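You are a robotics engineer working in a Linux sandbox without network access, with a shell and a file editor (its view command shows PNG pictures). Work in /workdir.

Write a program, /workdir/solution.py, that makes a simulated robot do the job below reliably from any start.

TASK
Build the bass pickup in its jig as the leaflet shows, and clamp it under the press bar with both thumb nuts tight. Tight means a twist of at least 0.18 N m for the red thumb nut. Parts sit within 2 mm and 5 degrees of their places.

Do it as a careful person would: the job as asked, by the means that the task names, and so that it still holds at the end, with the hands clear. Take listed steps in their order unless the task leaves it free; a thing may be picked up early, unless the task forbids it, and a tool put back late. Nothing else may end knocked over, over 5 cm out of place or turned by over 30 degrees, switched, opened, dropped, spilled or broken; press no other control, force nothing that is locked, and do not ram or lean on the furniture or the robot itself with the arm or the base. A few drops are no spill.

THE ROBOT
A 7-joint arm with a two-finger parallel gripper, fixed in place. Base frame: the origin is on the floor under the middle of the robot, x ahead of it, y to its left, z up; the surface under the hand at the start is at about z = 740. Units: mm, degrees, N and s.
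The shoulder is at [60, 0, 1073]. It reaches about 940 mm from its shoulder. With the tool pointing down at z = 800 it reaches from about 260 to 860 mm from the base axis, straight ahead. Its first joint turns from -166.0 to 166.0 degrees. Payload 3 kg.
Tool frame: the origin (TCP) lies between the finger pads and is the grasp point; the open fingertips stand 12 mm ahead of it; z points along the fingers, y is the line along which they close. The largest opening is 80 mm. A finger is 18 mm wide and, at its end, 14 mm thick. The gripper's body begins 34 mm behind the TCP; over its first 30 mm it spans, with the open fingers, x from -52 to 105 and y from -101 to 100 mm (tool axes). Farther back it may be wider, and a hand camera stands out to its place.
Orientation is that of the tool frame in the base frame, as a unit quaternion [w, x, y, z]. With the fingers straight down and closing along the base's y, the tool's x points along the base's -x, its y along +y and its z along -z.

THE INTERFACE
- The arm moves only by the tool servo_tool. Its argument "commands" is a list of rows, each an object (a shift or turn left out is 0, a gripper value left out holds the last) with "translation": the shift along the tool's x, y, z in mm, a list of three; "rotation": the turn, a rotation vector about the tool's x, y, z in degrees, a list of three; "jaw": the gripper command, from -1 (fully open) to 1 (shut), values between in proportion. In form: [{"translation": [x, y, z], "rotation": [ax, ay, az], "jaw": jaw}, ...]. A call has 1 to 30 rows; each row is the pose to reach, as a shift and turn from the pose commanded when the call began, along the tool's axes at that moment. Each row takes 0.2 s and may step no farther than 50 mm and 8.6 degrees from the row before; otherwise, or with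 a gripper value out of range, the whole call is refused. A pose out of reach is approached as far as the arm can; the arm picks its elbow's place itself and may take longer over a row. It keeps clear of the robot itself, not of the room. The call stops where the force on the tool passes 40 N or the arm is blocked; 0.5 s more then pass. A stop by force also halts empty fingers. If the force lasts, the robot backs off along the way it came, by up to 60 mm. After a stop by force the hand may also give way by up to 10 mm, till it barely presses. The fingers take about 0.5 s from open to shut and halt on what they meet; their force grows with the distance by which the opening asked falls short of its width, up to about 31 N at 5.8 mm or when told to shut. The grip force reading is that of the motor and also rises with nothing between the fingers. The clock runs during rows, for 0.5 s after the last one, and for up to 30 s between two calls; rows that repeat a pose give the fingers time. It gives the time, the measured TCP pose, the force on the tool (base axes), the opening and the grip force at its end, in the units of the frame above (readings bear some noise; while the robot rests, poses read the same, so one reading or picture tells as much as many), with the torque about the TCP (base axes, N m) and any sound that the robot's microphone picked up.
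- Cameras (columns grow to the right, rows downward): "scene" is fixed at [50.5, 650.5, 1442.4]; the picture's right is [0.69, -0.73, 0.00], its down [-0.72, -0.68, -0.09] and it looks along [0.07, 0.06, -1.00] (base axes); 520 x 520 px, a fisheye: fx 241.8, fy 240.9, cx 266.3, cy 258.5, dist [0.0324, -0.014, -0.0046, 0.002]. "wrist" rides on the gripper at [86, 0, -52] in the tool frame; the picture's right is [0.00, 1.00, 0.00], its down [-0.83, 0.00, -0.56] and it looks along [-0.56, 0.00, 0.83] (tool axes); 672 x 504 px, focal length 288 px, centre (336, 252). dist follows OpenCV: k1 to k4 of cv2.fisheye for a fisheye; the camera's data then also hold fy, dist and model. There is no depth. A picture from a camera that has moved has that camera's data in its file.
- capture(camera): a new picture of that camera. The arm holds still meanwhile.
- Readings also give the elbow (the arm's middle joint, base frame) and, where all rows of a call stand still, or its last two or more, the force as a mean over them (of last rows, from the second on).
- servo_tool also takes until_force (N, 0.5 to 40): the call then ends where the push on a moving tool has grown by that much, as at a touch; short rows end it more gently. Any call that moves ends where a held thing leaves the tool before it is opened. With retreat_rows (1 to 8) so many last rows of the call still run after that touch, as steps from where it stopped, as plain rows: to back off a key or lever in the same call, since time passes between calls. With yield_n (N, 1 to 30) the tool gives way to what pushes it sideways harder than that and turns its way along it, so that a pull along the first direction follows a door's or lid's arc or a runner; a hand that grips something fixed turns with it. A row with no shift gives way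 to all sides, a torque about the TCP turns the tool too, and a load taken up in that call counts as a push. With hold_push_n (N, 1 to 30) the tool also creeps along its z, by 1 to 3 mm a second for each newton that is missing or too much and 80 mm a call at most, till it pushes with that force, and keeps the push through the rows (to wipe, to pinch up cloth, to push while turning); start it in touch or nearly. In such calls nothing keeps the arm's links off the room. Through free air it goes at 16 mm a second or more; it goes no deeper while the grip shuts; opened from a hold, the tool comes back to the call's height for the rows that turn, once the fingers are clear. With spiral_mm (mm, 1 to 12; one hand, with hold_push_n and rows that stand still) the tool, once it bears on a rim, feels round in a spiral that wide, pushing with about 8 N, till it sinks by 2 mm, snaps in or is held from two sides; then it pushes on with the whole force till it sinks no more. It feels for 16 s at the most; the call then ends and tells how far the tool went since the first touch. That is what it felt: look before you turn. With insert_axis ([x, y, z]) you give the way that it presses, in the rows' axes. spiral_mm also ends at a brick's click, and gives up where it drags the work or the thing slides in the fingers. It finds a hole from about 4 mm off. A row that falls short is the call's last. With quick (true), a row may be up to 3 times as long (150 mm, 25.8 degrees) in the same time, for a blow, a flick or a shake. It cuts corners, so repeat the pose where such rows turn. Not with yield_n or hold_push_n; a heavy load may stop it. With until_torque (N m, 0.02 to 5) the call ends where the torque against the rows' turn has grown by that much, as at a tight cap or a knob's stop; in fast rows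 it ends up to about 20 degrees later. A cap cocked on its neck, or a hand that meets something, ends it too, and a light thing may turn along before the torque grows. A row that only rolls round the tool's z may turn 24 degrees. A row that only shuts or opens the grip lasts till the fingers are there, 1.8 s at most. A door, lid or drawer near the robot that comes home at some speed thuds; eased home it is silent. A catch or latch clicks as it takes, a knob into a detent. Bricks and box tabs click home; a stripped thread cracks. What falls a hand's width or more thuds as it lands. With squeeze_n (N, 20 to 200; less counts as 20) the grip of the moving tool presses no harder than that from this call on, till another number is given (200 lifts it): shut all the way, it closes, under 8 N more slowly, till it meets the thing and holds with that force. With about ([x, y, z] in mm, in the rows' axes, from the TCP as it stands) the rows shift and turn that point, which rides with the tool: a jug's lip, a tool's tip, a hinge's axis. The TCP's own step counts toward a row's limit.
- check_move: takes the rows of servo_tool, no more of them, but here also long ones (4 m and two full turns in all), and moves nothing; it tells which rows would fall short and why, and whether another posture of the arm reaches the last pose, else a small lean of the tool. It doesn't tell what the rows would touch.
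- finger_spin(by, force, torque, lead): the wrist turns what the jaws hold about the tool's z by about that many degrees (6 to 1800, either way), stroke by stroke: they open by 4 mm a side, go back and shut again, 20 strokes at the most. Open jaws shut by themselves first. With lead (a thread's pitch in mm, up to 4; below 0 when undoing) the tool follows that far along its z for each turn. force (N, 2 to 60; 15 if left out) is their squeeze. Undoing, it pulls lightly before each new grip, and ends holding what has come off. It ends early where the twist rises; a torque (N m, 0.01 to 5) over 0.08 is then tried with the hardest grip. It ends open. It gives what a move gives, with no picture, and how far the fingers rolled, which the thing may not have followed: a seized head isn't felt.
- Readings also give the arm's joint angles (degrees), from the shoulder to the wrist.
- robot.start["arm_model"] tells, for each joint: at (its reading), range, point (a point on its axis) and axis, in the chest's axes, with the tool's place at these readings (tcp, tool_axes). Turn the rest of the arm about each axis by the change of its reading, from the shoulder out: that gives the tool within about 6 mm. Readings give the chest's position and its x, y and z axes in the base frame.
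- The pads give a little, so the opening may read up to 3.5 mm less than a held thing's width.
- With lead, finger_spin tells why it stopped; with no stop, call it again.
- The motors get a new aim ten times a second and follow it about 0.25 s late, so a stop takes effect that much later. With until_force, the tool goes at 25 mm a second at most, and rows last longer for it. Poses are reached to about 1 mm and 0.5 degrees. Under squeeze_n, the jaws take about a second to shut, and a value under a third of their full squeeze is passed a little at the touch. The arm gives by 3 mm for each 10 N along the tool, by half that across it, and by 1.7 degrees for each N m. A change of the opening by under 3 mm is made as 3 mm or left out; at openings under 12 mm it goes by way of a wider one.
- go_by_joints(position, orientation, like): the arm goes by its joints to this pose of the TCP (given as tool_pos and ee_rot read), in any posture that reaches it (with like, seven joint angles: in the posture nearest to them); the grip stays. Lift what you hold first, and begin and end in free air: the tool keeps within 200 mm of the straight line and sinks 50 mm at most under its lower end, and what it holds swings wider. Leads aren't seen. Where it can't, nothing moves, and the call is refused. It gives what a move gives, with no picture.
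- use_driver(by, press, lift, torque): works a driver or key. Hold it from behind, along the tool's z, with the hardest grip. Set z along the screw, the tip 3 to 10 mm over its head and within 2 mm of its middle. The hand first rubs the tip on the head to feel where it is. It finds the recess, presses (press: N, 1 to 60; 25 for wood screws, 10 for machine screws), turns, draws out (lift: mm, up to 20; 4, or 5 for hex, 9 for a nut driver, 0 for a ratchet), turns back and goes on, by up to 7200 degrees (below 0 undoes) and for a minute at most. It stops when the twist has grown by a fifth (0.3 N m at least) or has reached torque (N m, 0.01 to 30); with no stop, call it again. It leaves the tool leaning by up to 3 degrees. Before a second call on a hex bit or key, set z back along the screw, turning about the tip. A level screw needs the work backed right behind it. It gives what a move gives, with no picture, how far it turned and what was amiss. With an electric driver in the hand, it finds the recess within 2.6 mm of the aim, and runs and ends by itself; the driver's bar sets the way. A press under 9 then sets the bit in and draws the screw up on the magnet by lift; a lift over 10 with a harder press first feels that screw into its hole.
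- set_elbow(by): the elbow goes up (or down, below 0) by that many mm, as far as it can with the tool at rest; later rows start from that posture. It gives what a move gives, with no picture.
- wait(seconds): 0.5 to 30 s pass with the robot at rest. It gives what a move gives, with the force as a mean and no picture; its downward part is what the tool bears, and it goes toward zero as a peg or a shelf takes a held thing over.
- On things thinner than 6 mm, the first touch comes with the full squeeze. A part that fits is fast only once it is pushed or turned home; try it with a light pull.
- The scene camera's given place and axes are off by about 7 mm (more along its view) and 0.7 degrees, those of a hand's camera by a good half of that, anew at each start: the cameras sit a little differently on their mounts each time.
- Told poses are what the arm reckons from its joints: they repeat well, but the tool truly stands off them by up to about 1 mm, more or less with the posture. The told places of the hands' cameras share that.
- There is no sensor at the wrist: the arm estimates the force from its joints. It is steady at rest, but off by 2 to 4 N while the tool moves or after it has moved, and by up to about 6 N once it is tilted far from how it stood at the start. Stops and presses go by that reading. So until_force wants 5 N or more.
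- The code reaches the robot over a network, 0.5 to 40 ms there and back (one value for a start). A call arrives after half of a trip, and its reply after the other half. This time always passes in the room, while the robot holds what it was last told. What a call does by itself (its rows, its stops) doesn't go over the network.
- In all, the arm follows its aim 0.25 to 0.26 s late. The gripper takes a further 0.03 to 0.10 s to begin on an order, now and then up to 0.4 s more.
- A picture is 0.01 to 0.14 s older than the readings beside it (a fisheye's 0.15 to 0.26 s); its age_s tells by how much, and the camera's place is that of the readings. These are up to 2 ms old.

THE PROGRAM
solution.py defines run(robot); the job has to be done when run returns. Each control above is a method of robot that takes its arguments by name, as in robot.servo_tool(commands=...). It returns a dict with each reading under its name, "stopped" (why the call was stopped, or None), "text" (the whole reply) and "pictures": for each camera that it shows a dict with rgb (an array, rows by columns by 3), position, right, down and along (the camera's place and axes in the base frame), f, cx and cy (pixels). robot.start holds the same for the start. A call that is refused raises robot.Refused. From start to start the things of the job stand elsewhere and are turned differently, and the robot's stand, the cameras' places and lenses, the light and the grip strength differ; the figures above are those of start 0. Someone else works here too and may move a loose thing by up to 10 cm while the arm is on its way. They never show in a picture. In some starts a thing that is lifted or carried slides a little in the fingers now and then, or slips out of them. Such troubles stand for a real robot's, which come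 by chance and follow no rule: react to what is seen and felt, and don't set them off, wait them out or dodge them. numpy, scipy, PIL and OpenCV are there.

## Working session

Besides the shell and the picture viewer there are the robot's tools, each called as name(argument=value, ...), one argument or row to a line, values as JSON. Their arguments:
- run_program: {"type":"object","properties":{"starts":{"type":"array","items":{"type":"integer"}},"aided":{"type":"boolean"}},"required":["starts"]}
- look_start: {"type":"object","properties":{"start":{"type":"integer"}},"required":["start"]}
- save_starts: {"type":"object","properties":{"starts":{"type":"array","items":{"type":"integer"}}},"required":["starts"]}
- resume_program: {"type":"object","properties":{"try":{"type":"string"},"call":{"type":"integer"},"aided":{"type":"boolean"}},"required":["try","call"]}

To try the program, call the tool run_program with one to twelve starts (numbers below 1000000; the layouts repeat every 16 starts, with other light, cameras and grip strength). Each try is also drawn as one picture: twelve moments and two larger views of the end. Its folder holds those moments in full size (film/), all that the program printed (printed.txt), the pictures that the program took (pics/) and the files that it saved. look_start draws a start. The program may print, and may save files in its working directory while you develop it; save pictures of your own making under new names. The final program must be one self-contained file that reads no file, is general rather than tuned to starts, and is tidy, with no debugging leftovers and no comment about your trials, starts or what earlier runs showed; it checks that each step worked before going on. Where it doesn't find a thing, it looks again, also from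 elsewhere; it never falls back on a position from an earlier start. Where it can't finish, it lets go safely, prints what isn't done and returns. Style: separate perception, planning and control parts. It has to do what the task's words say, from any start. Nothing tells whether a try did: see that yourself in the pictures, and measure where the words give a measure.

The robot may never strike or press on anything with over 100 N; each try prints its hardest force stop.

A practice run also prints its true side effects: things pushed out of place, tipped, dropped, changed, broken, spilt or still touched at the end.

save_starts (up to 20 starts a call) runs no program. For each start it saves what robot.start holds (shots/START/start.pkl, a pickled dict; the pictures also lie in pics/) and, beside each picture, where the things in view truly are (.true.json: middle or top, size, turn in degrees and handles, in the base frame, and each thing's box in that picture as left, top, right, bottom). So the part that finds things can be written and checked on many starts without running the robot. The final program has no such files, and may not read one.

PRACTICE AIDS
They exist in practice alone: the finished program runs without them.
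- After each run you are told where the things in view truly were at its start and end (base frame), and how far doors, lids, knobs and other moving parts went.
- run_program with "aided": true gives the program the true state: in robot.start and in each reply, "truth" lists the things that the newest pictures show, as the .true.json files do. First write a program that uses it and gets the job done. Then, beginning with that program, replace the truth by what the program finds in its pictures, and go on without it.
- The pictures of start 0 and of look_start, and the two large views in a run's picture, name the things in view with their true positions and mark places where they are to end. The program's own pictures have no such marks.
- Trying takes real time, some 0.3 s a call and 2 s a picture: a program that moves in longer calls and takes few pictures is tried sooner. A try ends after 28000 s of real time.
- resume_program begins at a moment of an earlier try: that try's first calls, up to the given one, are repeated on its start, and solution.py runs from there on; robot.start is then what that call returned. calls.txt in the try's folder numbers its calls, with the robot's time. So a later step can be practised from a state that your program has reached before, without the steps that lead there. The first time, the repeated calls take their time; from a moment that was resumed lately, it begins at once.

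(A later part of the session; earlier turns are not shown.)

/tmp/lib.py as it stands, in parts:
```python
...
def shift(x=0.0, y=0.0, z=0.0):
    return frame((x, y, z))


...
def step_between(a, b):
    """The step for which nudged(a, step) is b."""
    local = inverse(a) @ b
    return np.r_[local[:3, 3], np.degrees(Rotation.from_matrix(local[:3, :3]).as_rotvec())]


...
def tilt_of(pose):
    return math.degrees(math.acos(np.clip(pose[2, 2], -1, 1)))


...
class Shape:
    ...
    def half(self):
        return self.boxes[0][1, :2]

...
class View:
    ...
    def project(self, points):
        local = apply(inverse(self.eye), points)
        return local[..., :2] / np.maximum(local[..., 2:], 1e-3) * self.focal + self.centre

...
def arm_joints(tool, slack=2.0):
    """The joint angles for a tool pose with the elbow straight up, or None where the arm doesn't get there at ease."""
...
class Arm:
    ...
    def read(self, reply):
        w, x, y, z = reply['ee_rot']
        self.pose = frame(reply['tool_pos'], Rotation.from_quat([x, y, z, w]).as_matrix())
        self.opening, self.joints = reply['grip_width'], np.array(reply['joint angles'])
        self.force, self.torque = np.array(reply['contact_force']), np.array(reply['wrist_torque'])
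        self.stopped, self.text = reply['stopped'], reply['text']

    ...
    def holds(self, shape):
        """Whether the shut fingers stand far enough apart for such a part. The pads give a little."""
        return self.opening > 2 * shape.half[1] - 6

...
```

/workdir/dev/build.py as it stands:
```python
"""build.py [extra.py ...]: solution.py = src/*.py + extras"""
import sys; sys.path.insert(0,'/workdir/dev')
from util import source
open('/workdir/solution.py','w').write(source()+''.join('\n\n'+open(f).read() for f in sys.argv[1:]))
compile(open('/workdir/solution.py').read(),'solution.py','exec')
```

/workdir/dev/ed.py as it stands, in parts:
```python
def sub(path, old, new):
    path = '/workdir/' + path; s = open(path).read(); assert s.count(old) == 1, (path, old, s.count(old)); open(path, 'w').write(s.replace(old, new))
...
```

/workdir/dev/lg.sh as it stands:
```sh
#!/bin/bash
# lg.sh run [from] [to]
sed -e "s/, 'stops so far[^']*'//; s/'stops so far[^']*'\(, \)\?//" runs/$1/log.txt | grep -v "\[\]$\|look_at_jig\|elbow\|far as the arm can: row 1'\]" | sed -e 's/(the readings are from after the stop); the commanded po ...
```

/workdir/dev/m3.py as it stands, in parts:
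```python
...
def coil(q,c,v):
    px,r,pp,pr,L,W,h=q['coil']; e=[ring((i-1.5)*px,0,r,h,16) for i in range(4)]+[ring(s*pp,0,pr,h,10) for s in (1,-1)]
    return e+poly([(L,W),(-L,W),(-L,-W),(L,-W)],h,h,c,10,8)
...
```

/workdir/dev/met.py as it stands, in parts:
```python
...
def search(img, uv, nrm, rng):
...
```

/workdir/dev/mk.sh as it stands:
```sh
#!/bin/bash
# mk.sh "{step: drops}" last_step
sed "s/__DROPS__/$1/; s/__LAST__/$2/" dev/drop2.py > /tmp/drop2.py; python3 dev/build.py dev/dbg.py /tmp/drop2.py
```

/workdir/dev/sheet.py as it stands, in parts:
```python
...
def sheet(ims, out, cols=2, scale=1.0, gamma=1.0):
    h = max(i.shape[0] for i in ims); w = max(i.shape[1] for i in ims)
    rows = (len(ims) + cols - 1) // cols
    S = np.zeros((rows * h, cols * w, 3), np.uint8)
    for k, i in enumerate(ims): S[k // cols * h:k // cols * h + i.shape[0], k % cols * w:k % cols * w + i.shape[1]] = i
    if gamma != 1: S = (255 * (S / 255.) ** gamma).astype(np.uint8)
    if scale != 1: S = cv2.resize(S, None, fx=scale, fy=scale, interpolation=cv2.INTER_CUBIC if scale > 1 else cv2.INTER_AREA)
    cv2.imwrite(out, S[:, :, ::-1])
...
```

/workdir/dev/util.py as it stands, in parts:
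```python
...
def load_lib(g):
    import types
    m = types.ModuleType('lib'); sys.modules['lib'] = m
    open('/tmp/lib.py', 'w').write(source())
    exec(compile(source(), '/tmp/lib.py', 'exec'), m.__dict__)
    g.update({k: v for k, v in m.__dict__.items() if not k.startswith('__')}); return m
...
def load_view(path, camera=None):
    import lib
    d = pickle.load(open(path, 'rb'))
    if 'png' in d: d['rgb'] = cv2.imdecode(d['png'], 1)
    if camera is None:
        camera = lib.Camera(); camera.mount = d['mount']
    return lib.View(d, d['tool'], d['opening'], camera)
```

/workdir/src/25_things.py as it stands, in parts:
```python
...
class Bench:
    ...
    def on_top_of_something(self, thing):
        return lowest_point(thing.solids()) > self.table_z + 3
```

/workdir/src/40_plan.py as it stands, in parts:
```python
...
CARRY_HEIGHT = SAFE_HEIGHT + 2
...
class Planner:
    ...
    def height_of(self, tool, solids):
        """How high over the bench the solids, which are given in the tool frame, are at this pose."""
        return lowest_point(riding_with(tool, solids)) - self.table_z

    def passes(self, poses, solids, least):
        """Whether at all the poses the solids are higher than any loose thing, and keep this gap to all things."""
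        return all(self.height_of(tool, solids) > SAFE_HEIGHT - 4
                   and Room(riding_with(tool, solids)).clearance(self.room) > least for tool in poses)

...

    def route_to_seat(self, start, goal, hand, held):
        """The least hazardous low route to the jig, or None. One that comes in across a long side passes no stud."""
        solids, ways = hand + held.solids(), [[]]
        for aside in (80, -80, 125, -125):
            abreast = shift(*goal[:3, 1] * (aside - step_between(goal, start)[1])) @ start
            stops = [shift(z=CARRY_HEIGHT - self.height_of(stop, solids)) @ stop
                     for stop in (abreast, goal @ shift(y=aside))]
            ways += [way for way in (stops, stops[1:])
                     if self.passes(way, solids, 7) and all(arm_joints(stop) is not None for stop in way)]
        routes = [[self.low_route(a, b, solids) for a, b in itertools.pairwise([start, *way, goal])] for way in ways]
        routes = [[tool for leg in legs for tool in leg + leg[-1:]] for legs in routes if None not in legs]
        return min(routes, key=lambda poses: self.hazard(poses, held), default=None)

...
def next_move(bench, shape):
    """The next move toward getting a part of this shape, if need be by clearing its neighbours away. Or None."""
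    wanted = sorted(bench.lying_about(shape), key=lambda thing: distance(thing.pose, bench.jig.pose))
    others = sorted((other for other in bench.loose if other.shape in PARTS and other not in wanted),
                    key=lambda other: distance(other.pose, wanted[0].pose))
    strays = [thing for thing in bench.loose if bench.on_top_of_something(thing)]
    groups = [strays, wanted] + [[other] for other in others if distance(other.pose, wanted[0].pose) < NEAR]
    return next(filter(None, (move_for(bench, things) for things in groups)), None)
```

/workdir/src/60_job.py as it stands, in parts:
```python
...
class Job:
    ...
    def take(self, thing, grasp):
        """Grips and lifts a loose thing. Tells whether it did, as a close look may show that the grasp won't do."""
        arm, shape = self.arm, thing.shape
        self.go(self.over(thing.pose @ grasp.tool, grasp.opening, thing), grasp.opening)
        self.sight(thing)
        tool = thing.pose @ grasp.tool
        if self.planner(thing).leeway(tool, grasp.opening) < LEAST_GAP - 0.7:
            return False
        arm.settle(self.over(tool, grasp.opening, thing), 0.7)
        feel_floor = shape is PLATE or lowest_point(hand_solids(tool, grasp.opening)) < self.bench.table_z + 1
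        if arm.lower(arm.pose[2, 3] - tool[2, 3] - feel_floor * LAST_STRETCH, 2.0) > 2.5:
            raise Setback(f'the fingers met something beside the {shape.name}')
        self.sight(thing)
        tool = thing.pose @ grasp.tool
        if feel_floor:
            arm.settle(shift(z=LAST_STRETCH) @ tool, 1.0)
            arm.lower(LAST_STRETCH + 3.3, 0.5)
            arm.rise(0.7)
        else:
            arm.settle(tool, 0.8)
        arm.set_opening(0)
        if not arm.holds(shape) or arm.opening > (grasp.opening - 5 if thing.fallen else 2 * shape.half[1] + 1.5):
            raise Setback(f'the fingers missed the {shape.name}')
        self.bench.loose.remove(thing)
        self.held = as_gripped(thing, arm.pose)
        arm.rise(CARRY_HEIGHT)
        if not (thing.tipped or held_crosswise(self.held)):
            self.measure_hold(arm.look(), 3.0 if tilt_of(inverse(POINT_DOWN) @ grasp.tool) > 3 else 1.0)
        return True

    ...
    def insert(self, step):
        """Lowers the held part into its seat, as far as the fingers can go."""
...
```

View /workdir/runs/051_start0/film.png

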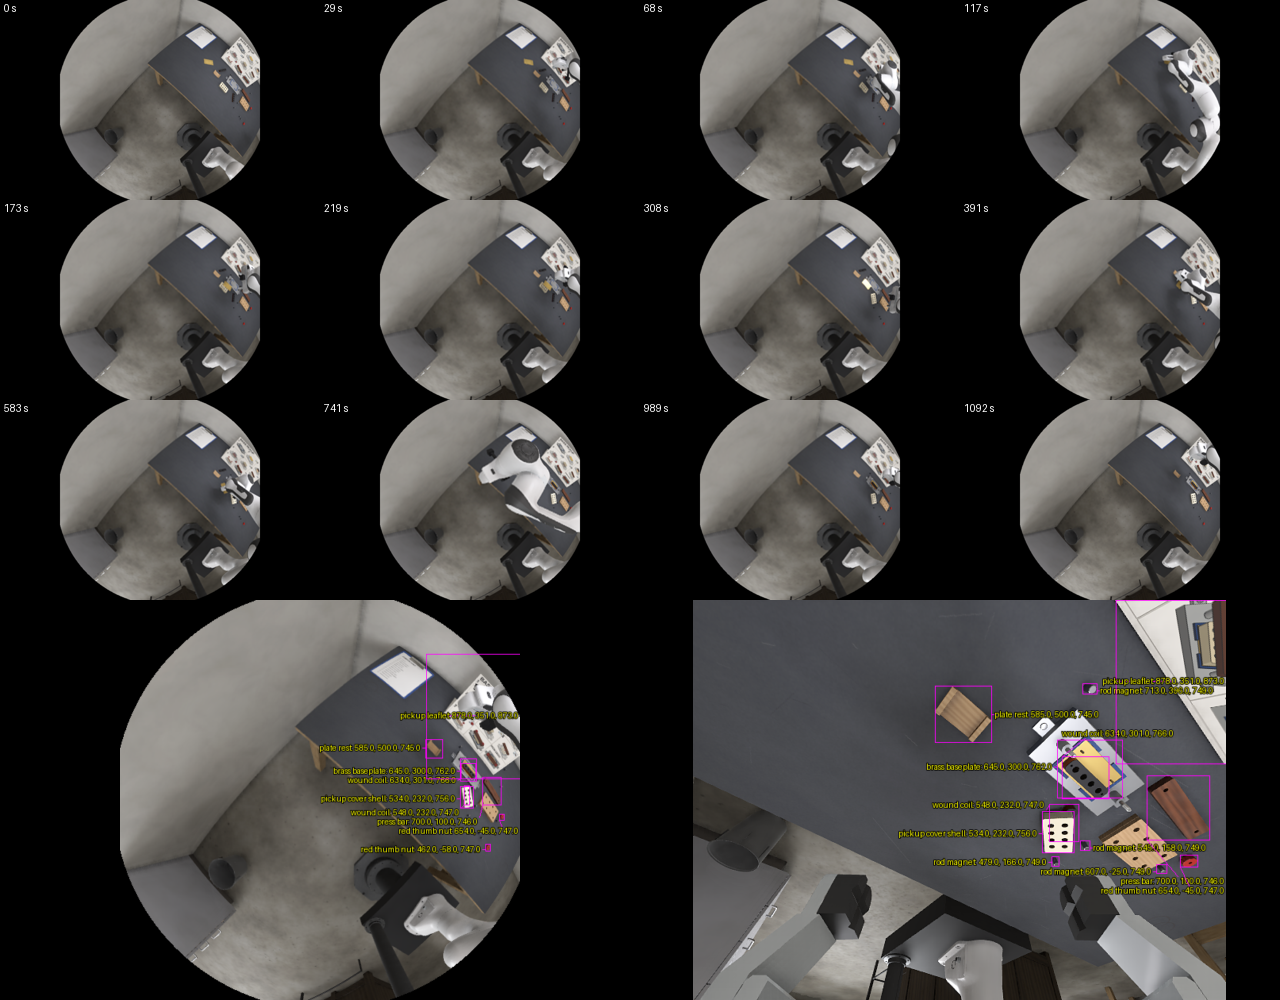

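```bash
cd /workdir; W=150 dev/lg.sh 051_start0 | awk '/G\[ 0.   0.2 14.4\]/{c++} c==1||c==2' | head -26; for s in 2 3 7 9 12; do echo "== $s"; W=135 dev/lg.sh 051_start$s | grep "DROP\|TRUE\|STRAY\|!!\|^take(\|^drag\|force" | grep -v "practice"; done
```

```text
take(baseplate@[573.9 353.7 756.3]/y98/t1, G[ 0.   0.2 14.4] y-0 t1 o65) #97
fit refit v39 baseplate q0.87 s0.99 [ 0.1 -0.2  0.1 -0.  -0.   0.2]
lower(14.6, 2.0) #101 -> -0.46
fit refit v40 baseplate q0.92 s0.99 [-0.3  0.1 -0.2 -0.   0.  -0. ]
lower(4.8, 0.50) #103
* t200 [574.8 353.5 771.4] F [-1.3  0.3  1.3] o 64.9 ["stopped in row 8: touch"] -> 4.4
!! Setback('the fingers missed the baseplate')
recover() #106
look_around([573.9 353.8 772.3]) #108 -> [2]
fit(baseplate) #116
take(baseplate@[578.  354.6 755.9]/y97/t1, G[ 0.   0.2 14.4] y-0 t1 o65) #116
fit refit v45 baseplate q0.87 s0.99 [ 0.1 -0.1  0.2 -0.  -0.  -0.2]
lower(14.2, 2.0) #119 -> 0.82
fit refit v46 baseplate q0.92 s0.99 [ 0.1  0.1  0.2 -0.  -0.  -0. ]
lower(4.8, 0.50) #121
* t231 [578.3 355.1 771.3] F [-0.4  1.   0.2] o 64.9 ["stopped in row 7: touch"] -> 3.3
!! Setback('the fingers missed the baseplate')
recover() #124
look_around([578.2 355.  771.8]) #126
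update [47, 50] new: ['baseplate@[585.3 358.  740. ]/y91/t0'] gone: ['baseplate@[578.  354.8 756.2]/y97/t1'] -> [2]
fit(baseplate) #134
drag(baseplate@[585.3 358.  740. ]/y91/t0, [15]) #134
fit refit v-1 baseplate q0.00 s0.00 [0. 0. 0. 0. 0. 0.]
lower(20.1, 2.0) #137
* t257 [585.4 332.6 777.1] F [1.1 1.5 0.6] o 0.0 ["stopped in row 4: touch"] -> 18.2
lower(8.0) #138
== 2
take(baseplate@[583.7 413.9 748.6]/y154/t9, G[11.7  0.  10.5] y0 t0 o65) #55
take(baseplate@[560.  360.  739.7]/y150/t0, G[-0.   0.  12.6] y0 t0 o65) #71
!! Setback('a move fell short (stopped in row 4: the held thing left the tool; the commanded pose is now the measured one)')
take(baseplate@[564.9 318.  751.8]/y140/t15, G[-11.7   0.   10.5] y0 t0 o65) #94
!! Setback('the baseplate no longer lies as it did')
take(baseplate@[498.6 345.8 740.1]/y138/t0, G[-0.   0.  12.6] y0 t0 o65) #106
DROP baseplate jig frame [ 0.7 23.5 12.6]
TRUE brass baseplate [622. 200. 765.] jig frame [-0.1 22.7  8.9] yaw 90.0 tilt 6
STRAY baseplate [44, 45, 46, 47] baseplate@[621.2 200.5 758.9]/y90/t7 8s
take(baseplate@[621.2 200.5 758.9]/y90/t7, G[-0.   1.4 11.6] y0 t7 o65) #131
take(baseplate@[560.  340.  739.7]/y0/t0, G[-0.   0.  12.6] y-180 t0 o65) #145
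DROP baseplate jig frame [118.3  80.   12.8]
TRUE brass baseplate [566. 318. 755.] jig frame [117.9  78.6  -1.1] yaw -9.0 tilt 10
take(baseplate@[566.1 317.8 749.1]/y171/t10, G[11.7  0.  10.5] y0 t0 o65) #171
take(baseplate@[540.  320.  739.7]/y-150/t0, G[-0.   0.  12.6] y-180 t0 o65) #186
take(coil@[530.2 160.9 739.7]/y131/t0, G[-0.  0. 21.] y0 t0 o36) #207
DROP coil jig frame [-7.9 31.8 17.3]
TRUE wound coil [734. 192. 747.] jig frame [ -8.1 -89.3  -9.1] yaw -63.0 tilt 0
TRUE wound coil [566. 183. 747.] jig frame [-17.1  78.7  -9.1] yaw 109.0 tilt 180
take(coil@[565.6 183.3 739.5]/y110/t0, G[-0.  0. 21.] y0 t0 o36) #230
take(coil@[734.  192.3 739.5]/y117/t0, G[12.5  0.  19.4] y0 t20 o36) #246
take(coil@[720.  320.  739.7]/y90/t0, G[-0.  0. 21.] y0 t0 o36) #260
DROP coil jig frame [  6.4 -15.2  24. ]
TRUE wound coil [742. 208. 747.] jig frame [  7.9 -97.3  -9.1] yaw -86.0 tilt 180
TRUE wound coil [634. 200. 766.] jig frame [-0.1 10.7  9.9] yaw 90.0 tilt 180
drag(coil@[742.  208.3 739.4]/y94/t0, [14]) #281
take(coil@[717.9 312.6 739.6]/y94/t0, G[-0.  0. 21.] y0 t0 o36) #297
== 3
take(baseplate@[457.4 256.8 739.7]/y83/t0, G[-0.   0.  12.6] y0 t0 o65) #55
DROP baseplate jig frame [-9.4 58.3 12.6]
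TRUE brass baseplate [576. 292. 746.] jig frame [ -8.2  68.8 -10.1] yaw -90.0 tilt 0
drag(baseplate@[575.5 292.  739.7]/y90/t0, [5]) #79
take(baseplate@[545.4 291.7 739.6]/y89/t0, G[-0.   0.  12.6] y0 t0 o65) #95
DROP baseplate jig frame [-3.1 53.7 12.6]
TRUE brass baseplate [580. 299. 755.] jig frame [-1.2 64.8 -1.1] yaw -88.0 tilt 19
drag(baseplate@[581.4 299.6 747.9]/y92/t19, [5]) #118
drag(baseplate@[576.3 298.8 739.8]/y90/t0, [5]) #133
take(baseplate@[546.2 299.  739.8]/y90/t0, G[-0.   0.  12.6] y0 t0 o65) #149
DROP baseplate jig frame [ 0.6 63.4 12.7]
TRUE brass baseplate [576. 300. 746.] jig frame [ -0.2  68.8 -10.1] yaw -89.0 tilt 0
drag(baseplate@[575.6 300.8 739.8]/y91/t0, [5]) #174
take(baseplate@[546.3 300.6 739.7]/y90/t0, G[-0.   0.  12.6] y0 t0 o65) #189
take(coil@[443.6 512.1 739.8]/y70/t0, G[-0.  0. 21.] y0 t0 o36) #208
DROP coil jig frame [ 1.7 39.6 15.2]
TRUE wound coil [544. 299. 747.] jig frame [ -1.2 100.8  -9.1] yaw -100.0 tilt 180
take(coil@[543.8 300.  739.5]/y80/t0, G[-0.  0. 21.] y0 t0 o36) #229
take(coil@[712.2 493.  739.5]/y90/t0, G[-10.5   0.5  19.9] y0 t5 o36) #247
take(coil@[660.  480.  739.7]/y120/t0, G[-0.  0. 21.] y0 t0 o36) #258
DROP coil jig frame [  0.6 -47.6  13.7]
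TRUE wound coil [708. 300. 751.] jig frame [ -0.2 -63.2  -5.1] yaw -90.0 tilt 90
TRUE wound coil [634. 300. 766.] jig frame [-0.2 10.8  9.9] yaw -90.0 tilt 180
drag(coil@[707.5 299.5 740. ]/y90/t0, [2]) #279
drag(coil@[711.5 298.5 739.7]/y90/t0, [3]) #295
take(coil@[727.3 282.3 740.1]/y90/t0, G[-0.  0. 21.] y0 t0 o36) #310
== 7
take(baseplate@[ 71.8 747.1 740. ]/y139/t0, G[-0.   0.  12.6] y0 t0 o65) #58
DROP baseplate jig frame [ 0.4 23.4 12.6]
TRUE brass baseplate [439. 583. 765.] jig frame [ 2.8 22.6  8.7] yaw 135.0 tilt 0
STRAY baseplate [30, 31, 32, 33] baseplate@[440.3 582.2 758.9]/y135/t1 8s
take(baseplate@[440.3 582.2 758.9]/y135/t1, G[-0.   0.  12.6] y0 t0 o65) #86
* t173 [439.7 582.6 769.5] F [1.1 0.6 0.8] o 50.3 ['stopped in row 1: the force on the tool passed its limit at 40 N ']
!! Setback('the baseplate is not seen in the fingers')
STRAY baseplate [38, 39, 40, 41] baseplate@[439.7 582.1 759.4]/y135/t2 8s
take(baseplate@[439.7 582.1 759.4]/y135/t2, G[-0.   0.  12.6] y0 t0 o65) #110
take(baseplate@[300.  580.  739.9]/y90/t0, G[-0.   0.  12.6] y0 t0 o65) #126
DROP baseplate jig frame [ 0.6 33.4 12.6]
TRUE brass baseplate [409. 550. 754.] jig frame [ 0.6 67.2 -2.3] yaw 135.0 tilt 19
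drag(baseplate@[411.  550.7 748.5]/y135/t18, [14]) #149
take(baseplate@[339.3 609.4 740.3]/y135/t0, G[23.4  0.  12.6] y0 t0 o65) #165
take(baseplate@[300.  600.  739.9]/y-150/t0, G[-0.   0.  12.6] y0 t0 o65) #178
DROP baseplate jig frame [48.  89.5 12.7]
TRUE brass baseplate [354. 570. 754.] jig frame [53.6 92.  -2.3] yaw 170.0 tilt 19
drag(baseplate@[354.4 568.1 749.2]/y170/t20, [6]) #200
take(baseplate@[331.1 579.3 740.3]/y170/t0, G[11.7  0.  12.6] y0 t0 o65) #215
take(baseplate@[300.  600.  739.9]/y-150/t0, G[-0.   0.  12.6] y0 t0 o65) #229
take(coil@[345.  499.5 740.4]/y95/t0, G[-0.  0. 21.] y0 t0 o36) #247
DROP coil jig frame [ 3.3 37.8 17.4]
take(coil@[390.9 537.5 739.8]/y130/t0, G[-0.  0. 21.] y0 t0 o36) #269
take(coil@[548.3 648.2 739.9]/y93/t0, G[-1.   0.  14.9] y0 t10 o36) #286
take(coil@[600.  540.  739.9]/y120/t0, G[-0.  0. 21.] y0 t0 o36) #299
DROP coil jig frame [ 0.3 -4.7 28.6]
TRUE wound coil [503. 645. 747.] jig frame [  1.5 -66.5  -9.3] yaw 119.0 tilt 180
TRUE wound coil [448. 590. 766.] jig frame [ 1.4 11.3  9.7] yaw 135.0 tilt 180
take(coil@[504.4 644.8 739.9]/y119/t0, G[29.3 -0.5 18.4] y-2 t21 o29) #321
take(coil@[320.  600.  739.9]/y150/t0, G[-0.  0. 21.] y0 t0 o36) #332
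== 9
take(baseplate@[598.2 458.3 747.4]/y55/t8, G[35.1  0.  10.5] y0 t0 o65) #55
take(baseplate@[560. 420. 740.]/y90/t0, G[-0.   0.  12.6] y0 t0 o65) #68
DROP baseplate jig frame [ 0.9 30.2 12.6]
TRUE brass baseplate [615. 301. 765.] jig frame [ 0.7 29.6  8.6] yaw -90.0 tilt 0
STRAY baseplate [32, 33, 34, 35] baseplate@[615.  301.3 759. ]/y90/t2 9s
take(baseplate@[615.  301.3 759. ]/y90/t2, G[-0.   0.  12.6] y0 t0 o65) #94
take(baseplate@[520. 340. 740.]/y60/t0, G[-0.   0.  12.6] y0 t0 o65) #108
DROP baseplate jig frame [ 0.   0.  28.6]
TRUE brass baseplate [645. 300. 762.] jig frame [-0.3 -0.4  5.6] yaw -90.0 tilt 0
take(coil@[451.3 469.4 740.1]/y155/t0, G[-0.  0. 21.] y0 t0 o36) #134
DROP coil jig frame [15.3 23.  18.3]
TRUE wound coil [622. 316. 766.] jig frame [15.7 22.7  9.6] yaw -85.0 tilt 0
STRAY coil [51, 52, 53, 54] coil@[621.8 315.7 758.6]/y95/t0 13s
take(coil@[621.8 315.7 758.6]/y95/t0, G[-0.  0. 21.] y0 t0 o36) #158
take(coil@[750.4 540.1 739.7]/y88/t0, G[-33.5   1.   20.8] y4 t22 o29) #173
take(coil@[660. 480. 740.]/y60/t0, G[-0.  0. 21.] y0 t0 o36) #186
DROP coil jig frame [ 94.3 -57.6  12.6]
TRUE wound coil [727. 390. 747.] jig frame [ 89.8 -82.3  -9.4] yaw 107.0 tilt 180
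TRUE wound coil [634. 300. 766.] jig frame [-0.3 10.6  9.6] yaw -90.0 tilt 0
take(coil@[726.6 389.8 739.8]/y107/t0, G[33.5  0.5 18.7] y-2 t21 o36) #208
take(coil@[660. 460. 740.]/y120/t0, G[-0.  0. 21.] y0 t0 o36) #221
== 12
take(baseplate@[569.5 386.8 748.7]/y0/t17, G[-17.4   1.3   4.2] y179 t17 o65) #55
!! Setback('the baseplate no longer lies as it did')
take(baseplate@[507.5 380.8 740.1]/y166/t0, G[-0.   0.  12.6] y0 t0 o65) #70
DROP baseplate jig frame [ 1.  64.1 12.6]
TRUE brass baseplate [581. 201. 761.] jig frame [ 0.9 64.2  4.6] yaw 90.0 tilt 2
STRAY baseplate [34, 35, 36, 37] baseplate@[581.1 201.5 755.5]/y90/t1 9s
drag(coil@[549.7 217.4 740. ]/y105/t0, [5]) #98
take(coil@[518.1 218.8 739.8]/y106/t0, G[-0.  0. 21.] y0 t0 o36) #114
drag(baseplate@[577.8 199.5 739.9]/y90/t0, [5]) #126
take(baseplate@[545.9 207.2 740.3]/y89/t0, G[-0.   0.  12.6] y0 t0 o65) #142
DROP baseplate jig frame [ 2.4 20.  12.6]
TRUE brass baseplate [625. 203. 765.] jig frame [ 2.8 20.2  8.6] yaw 90.0 tilt 0
STRAY baseplate [55, 56, 57, 58] baseplate@[625.2 202.8 759.1]/y90/t2 8s
take(baseplate@[625.2 202.8 759.1]/y90/t2, G[-0.   0.  12.6] y0 t0 o65) #167
take(baseplate@[540. 220. 740.]/y120/t0, G[-0.   0.  12.6] y0 t0 o65) #183
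DROP baseplate jig frame [13.8 59.1 12.7]
TRUE brass baseplate [580. 211. 756.] jig frame [10.9 65.1 -0.4] yaw 100.0 tilt 17
drag(baseplate@[581.2 211.9 749.6]/y100/t15, [6]) #206
drag(baseplate@[562.8 211.6 740.5]/y97/t0, [3]) #222
take(baseplate@[549.8 210.8 740.6]/y97/t0, G[-0.   0.  12.6] y0 t0 o65) #238
take(coil@[500. 440. 740.]/y120/t0, G[-0.  0. 21.] y0 t0 o36) #259
DROP coil jig frame [ 2.1 53.5 12.6]
TRUE wound coil [561. 202. 747.] jig frame [ 1.9 84.2 -9.4] yaw -90.0 tilt 0
take(coil@[560.5 202.  739.7]/y90/t0, G[-0.  0. 21.] y0 t0 o36) #283
take(coil@[747.  520.7 739.9]/y47/t0, G[-12.5   0.5  18.7] y2 t21 o36) #299
take(coil@[660. 480. 740.]/y90/t0, G[-0.  0. 21.] y0 t0 o36) #314
DROP coil jig frame [101.5  48.5  12.7]
TRUE wound coil [634. 201. 766.] jig frame [ 0.8 11.2  9.6] yaw -90.0 tilt 0
TRUE wound coil [585. 302. 747.] jig frame [101.9  60.1  -9.4] yaw 84.0 tilt 0
take(coil@[585.6 302.6 739.9]/y84/t0, G[20.9  0.  13.5] y0 t0 o36) #335
take(coil@[580. 340. 740.]/y150/t0, G[-0.  0. 21.] y-180 t0 o36) #349
```

```bash
cd /workdir; W=170 dev/lg.sh 051_start7 | awk '/take\(baseplate@\[440.3/{c=1} c' | head -14; sed -n 88,97p runs/051_start7/calls.txt | cut -c1-220; cat > /tmp/t.py <<'EOF'
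import sys; sys.path.insert(0,'dev')
from util import *; load_lib(globals())
def crop(run,n,p,size=170,s=2.2):
    v=load_view(f'runs/{run}/v_{n:03d}.pkl'); x,y=v.project(np.array(p,float))
    im=cv2.getRectSubPix(v.image.astype(np.uint8),(size,size),(float(x),float(y))); return cv2.resize(im,None,fx=s,fy=s,interpolation=cv2.INTER_CUBIC)
import re
log=open('runs/051_start2/log.txt').read()
a=int(re.search(r'take\(coil@\[530.2.*?refit v(\d+)',log,re.S).group(1)); b=int(re.search(r'take\(coil@\[565.6.*?refit v(\d+)',log,re.S).group(1))
sheet([crop('051_start2',a,(530,161,750),300,1.3),crop('051_start2',b,(566,183,750),300,1.3),crop('051_start0',40,(574,354,758),300,1.3)],'/tmp/a.png',3,gamma=0.7)
EOF
python3 /tmp/t.py
```

```text
take(baseplate@[440.3 582.2 758.9]/y135/t1, G[-0.   0.  12.6] y0 t0 o65) #86
fit refit v35 baseplate q0.62 s1.00 [1.3 0.  0.1 0.  0.  0.3]
lower(17.4, 2.0) #88 -> -0.36
fit refit v36 baseplate q0.62 s1.00 [-1.5  0.1 -0.  -0.  -0.  -0.2]
lower(4.8, 0.50) #90 -> 1.3
* t173 [439.7 582.6 769.5] F [1.1 0.6 0.8] o 50.3 ['stopped in row 1: the force on the tool passed its limit at 40 N ']
fit fit_hold v37 baseplate q0.07 s0.91 [-0.4 -0.1 -0.1  0.1  0.7 -0.6]
!! Setback('the baseplate is not seen in the fingers')
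recover() #95
set_down() #96
lower(11.0) #97
* t182 [300.3 580.9 752.8] F [-0.2 -0.3  2.1] o 50.0 ["stopped in row 12: touch"] -> 3.2
look_around([439.7 582.7 797.9]) #100
update [38, 41] new: [] gone: ['baseplate@[300.  580.  739.9]/y90/t0'] -> [2]
88 166.7 s capture
89 169.1 s servo_tool
90 169.1 s capture
91 171.7 s servo_tool
92 172.6 s servo_tool
93 173.4 s servo_tool
94 174.7 s servo_tool
95 174.7 s capture
96 176.1 s servo_tool
97 178.6 s servo_tool
```

View /tmp/a.png

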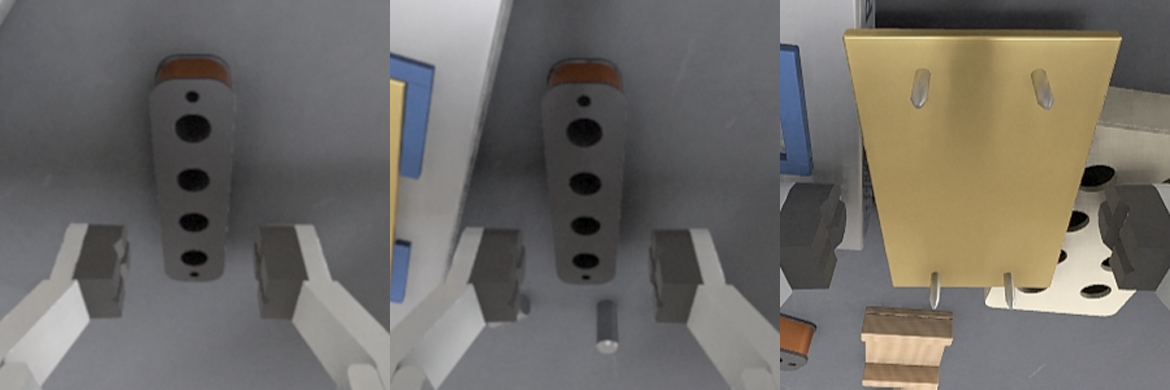

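```bash
cd /workdir; cat > /tmp/e.py <<'EOF'
import sys; sys.path.insert(0,'/workdir/dev')
from ed import *
sub('src/40_plan.py','''    """The next move toward getting a part of this shape, if need be by clearing its neighbours away. Or None."""
''','''    """The next move toward getting a part of this shape, if need be by clearing its neighbours away. Or None.

    Parts that lie or lean on other things come first, as they may hide or block them.
    """
''')
sub('src/40_plan.py','''if bench.on_top_of_something(thing)]
    groups''','''if bench.on_top_of_something(thing) or 6 < tilt_of(thing.pose) < 80]
    groups''')
sub('src/40_plan.py','''        for aside in (80, -80, 125, -125):
            abreast = shift(*goal[:3, 1] * (aside - step_between(goal, start)[1])) @ start
            stops = [shift(z=CARRY_HEIGHT - self.height_of(stop, solids)) @ stop
                     for stop in (abreast, goal @ shift(y=aside))]
            ways += [way for way in (stops, stops[1:])
                     if self.passes(way, solids, 7) and all(arm_joints(stop) is not None for stop in way)]
''','''        for aside in (80, -80, 125, -125):
            abreast = shift(*goal[:3, 1] * (aside - step_between(goal, start)[1])) @ start
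            stops = [self.lowest_pass(stop, solids) for stop in (abreast, goal @ shift(y=aside))]
            ways += [way for way in (stops, stops[1:]) if all(stop is not None for stop in way)]
''')
sub('src/40_plan.py','''    def route_to_seat(''','''    def lowest_pass(self, tool, solids):
        """The pose right over or under this one at which the solids are low and yet clear of all things, or None."""
        poses = (shift(z=height - self.height_of(tool, solids)) @ tool for height in (CARRY_HEIGHT, 45))
        return next((pose for pose in poses if self.passes([pose], solids, 7) and arm_joints(pose) is not None), None)

    def route_to_seat(''')
sub('src/60_job.py','''        if not arm.holds(shape) or arm.opening > (grasp.opening - 5 if thing.fallen else 2 * shape.half[1] + 1.5):
''','''        widest = grasp.opening - 5 if thing.fallen else 2 * shape.half[1] + 1.5
        if arm.stopped or not arm.holds(shape) or arm.opening > widest:
''')
EOF
python3 /tmp/e.py; python3 dev/build.py; cat dev/t53.py | head -30; OMP_NUM_THREADS=1 timeout 560 python3 dev/t53.py 2>&1 | tail -20 | cut -c1-200; grep -h "o [0-9.]* \[.*stopped" runs/05*/log.txt | grep -v "as much as was asked\|left the tool" | cut -c1-200 | head
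```

```text
import sys; sys.path.insert(0,'dev')
from sim import *
ims=[]
for n in map(int,sys.argv[1].split(',')):
    b=layout('real',n); things0=list(b.things()); paths=[]; row=[]; T=0; unease=0
    for step in STEPS:
        seat=(b.jig if step.base is None else b.built[step.base]).pose@step.seat
        ws=sorted(b.lying_about(step.shape),key=lambda t:distance(t.pose,b.jig.pose)); th=ws[0]
        g=Planner(b.things(th),b.table_z).fitting_grasp(th); b.loose.remove(th)
        if g:
            tool=th.pose@g.tool; held=as_gripped(th,tool); P=Planner(b.things(),b.table_z); at=shift(z=29)@tool
            goal=seat@shift(z=step.entry+8.5)@inverse(held.pose); hand=swept_hand(2*step.shape.half[1])
            old=P.low_route(at,goal,hand+held.solids()); t0=time.time(); new=P.route_to_seat(at,goal,hand,held); T=max(T,time.time()-t0)
            H=lambda w:max(P.height_of(p,held.solids()) for p in w)
            on=lambda w:sum(Room(riding_with(shift(z=-P.height_of(p,held.solids()))@p,held.solids())).clearance(Room(b.jig.solids()))<0 for p in w)
            unease+=sum(arm_joints(p,0.5) is None for p in new)-sum(arm_joints(p,0.5) is None for p in old)
            row.append(f'{step.shape.name[:3]} {H(new):.0f}/{on(new)}/{len(new)}'); paths.append(([p[:3,3] for p in [at]+new],(0,255,0) if step.shape is MAGNET else (255,80,80)))
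        b.built.append(Thing(step.shape,seat))
    print(n,f'{T:.1f}s',unease,' '.join(row),flush=True); ims.append(top(things0,paths,scale=0.7,text=str(n)))
sheet(ims,f'/tmp/routes_{sys.argv[2]}.png',cols=4)
Traceback (most recent call last):
  File "/workdir/dev/t53.py", line 4, in <module>
    for n in map(int,sys.argv[1].split(',')):
                     ~~~~~~~~^^^
IndexError: list index out of range
      * t173 [439.7 582.6 769.5] F [1.1 0.6 0.8] o 50.3 ['stops so far: 1, the hardest at 40 N', 'stopped in row 1: the force on the tool passed its limit at 40 N (the readings are from after the stop
```

```bash
cd /workdir; export OMP_NUM_THREADS=1; (timeout 560 python3 dev/t53.py 0,1,2,3,4,5,6,7 a > /tmp/a0.txt 2>&1 & timeout 560 python3 dev/t53.py 8,9,10,11,12,13,14,15 b > /tmp/a1.txt 2>&1; wait); cat /tmp/a0.txt /tmp/a1.txt | sed 's/mag [0-9/]* //g' | cut -c1-130; cat runs/0[345]*/log.txt | grep -o "'stopped[^']*'" | sed 's/row [0-9]*/row N/; s/[0-9.]* N/X N/' | cut -c1-90 | sort | uniq -c | sort -rn | head; dev/mk.sh "{4:1,6:1,8:1,10:1,11:2,12:2,13:1,14:1}" 20
```

```text
0 2.7s 0 coi 37/9/10 coi 45/4/15 cov 47/5/13 pre 75/6/18 thu 75/5/29 thu 75/5/25
1 2.7s 0 bas 29/6/17 coi 37/5/8 coi 45/6/12 cov 47/5/25 thu 75/5/22 thu 75/4/13
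2 2.6s 0 coi 45/7/9 thu 70/9/18 thu 75/5/19
3 2.2s 0 bas 29/5/10 coi 45/6/20 pre 75/6/19 thu 75/5/25 thu 75/5/18
4 1.6s 0 bas 29/6/15 coi 37/4/8 pre 75/6/18 thu 75/5/28 thu 75/5/19
5 2.0s 0 bas 29/6/19 coi 37/3/8 coi 45/6/19 cov 47/6/27 pre 75/6/18 thu 75/5/22
6 1.4s 0 bas 29/10/16 coi 45/7/11 pre 75/5/22 thu 70/7/18 thu 75/5/18
7 1.5s 0 bas 29/6/24 coi 45/6/10 cov 47/5/19 thu 75/5/26 thu 75/5/18
8 2.9s 0 bas 29/6/18 coi 45/6/17 cov 47/5/26 pre 75/6/32 thu 75/5/23 thu 75/4/15
9 3.1s 0 coi 37/6/12 pre 75/7/39 thu 75/5/18 thu 75/5/18
10 4.1s 0 bas 29/11/30 coi 45/5/18 cov 47/5/29 pre 75/8/40 thu 75/8/15 thu 75/5/25
11 3.7s 0 coi 37/5/14 coi 42/4/20 cov 47/6/8 pre 75/6/19 thu 75/5/14 thu 75/5/16
12 2.5s 0 cov 47/5/27 thu 75/5/18 thu 75/5/12
13 2.6s 0 bas 29/6/17 coi 45/6/22 pre 75/10/14 thu 75/15/15 thu 75/5/17
14 1.8s 0 coi 37/7/11 coi 42/4/15 pre 75/6/19 thu 70/7/10
15 2.6s 0 bas 29/6/15 coi 37/4/8 coi 42/4/20 cov 47/5/22 pre 75/6/28 thu 70/9/10 thu 75/5/15
      4 'stopped: the twist at the wrist rose to the torque asked for'
      4 'stopped in rowX N: the held thing left the tool; the commanded pose is now the measured o
      1 'stopped in rowX N: the force on the tool passed its limit at 40 N (the readings are from 
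```

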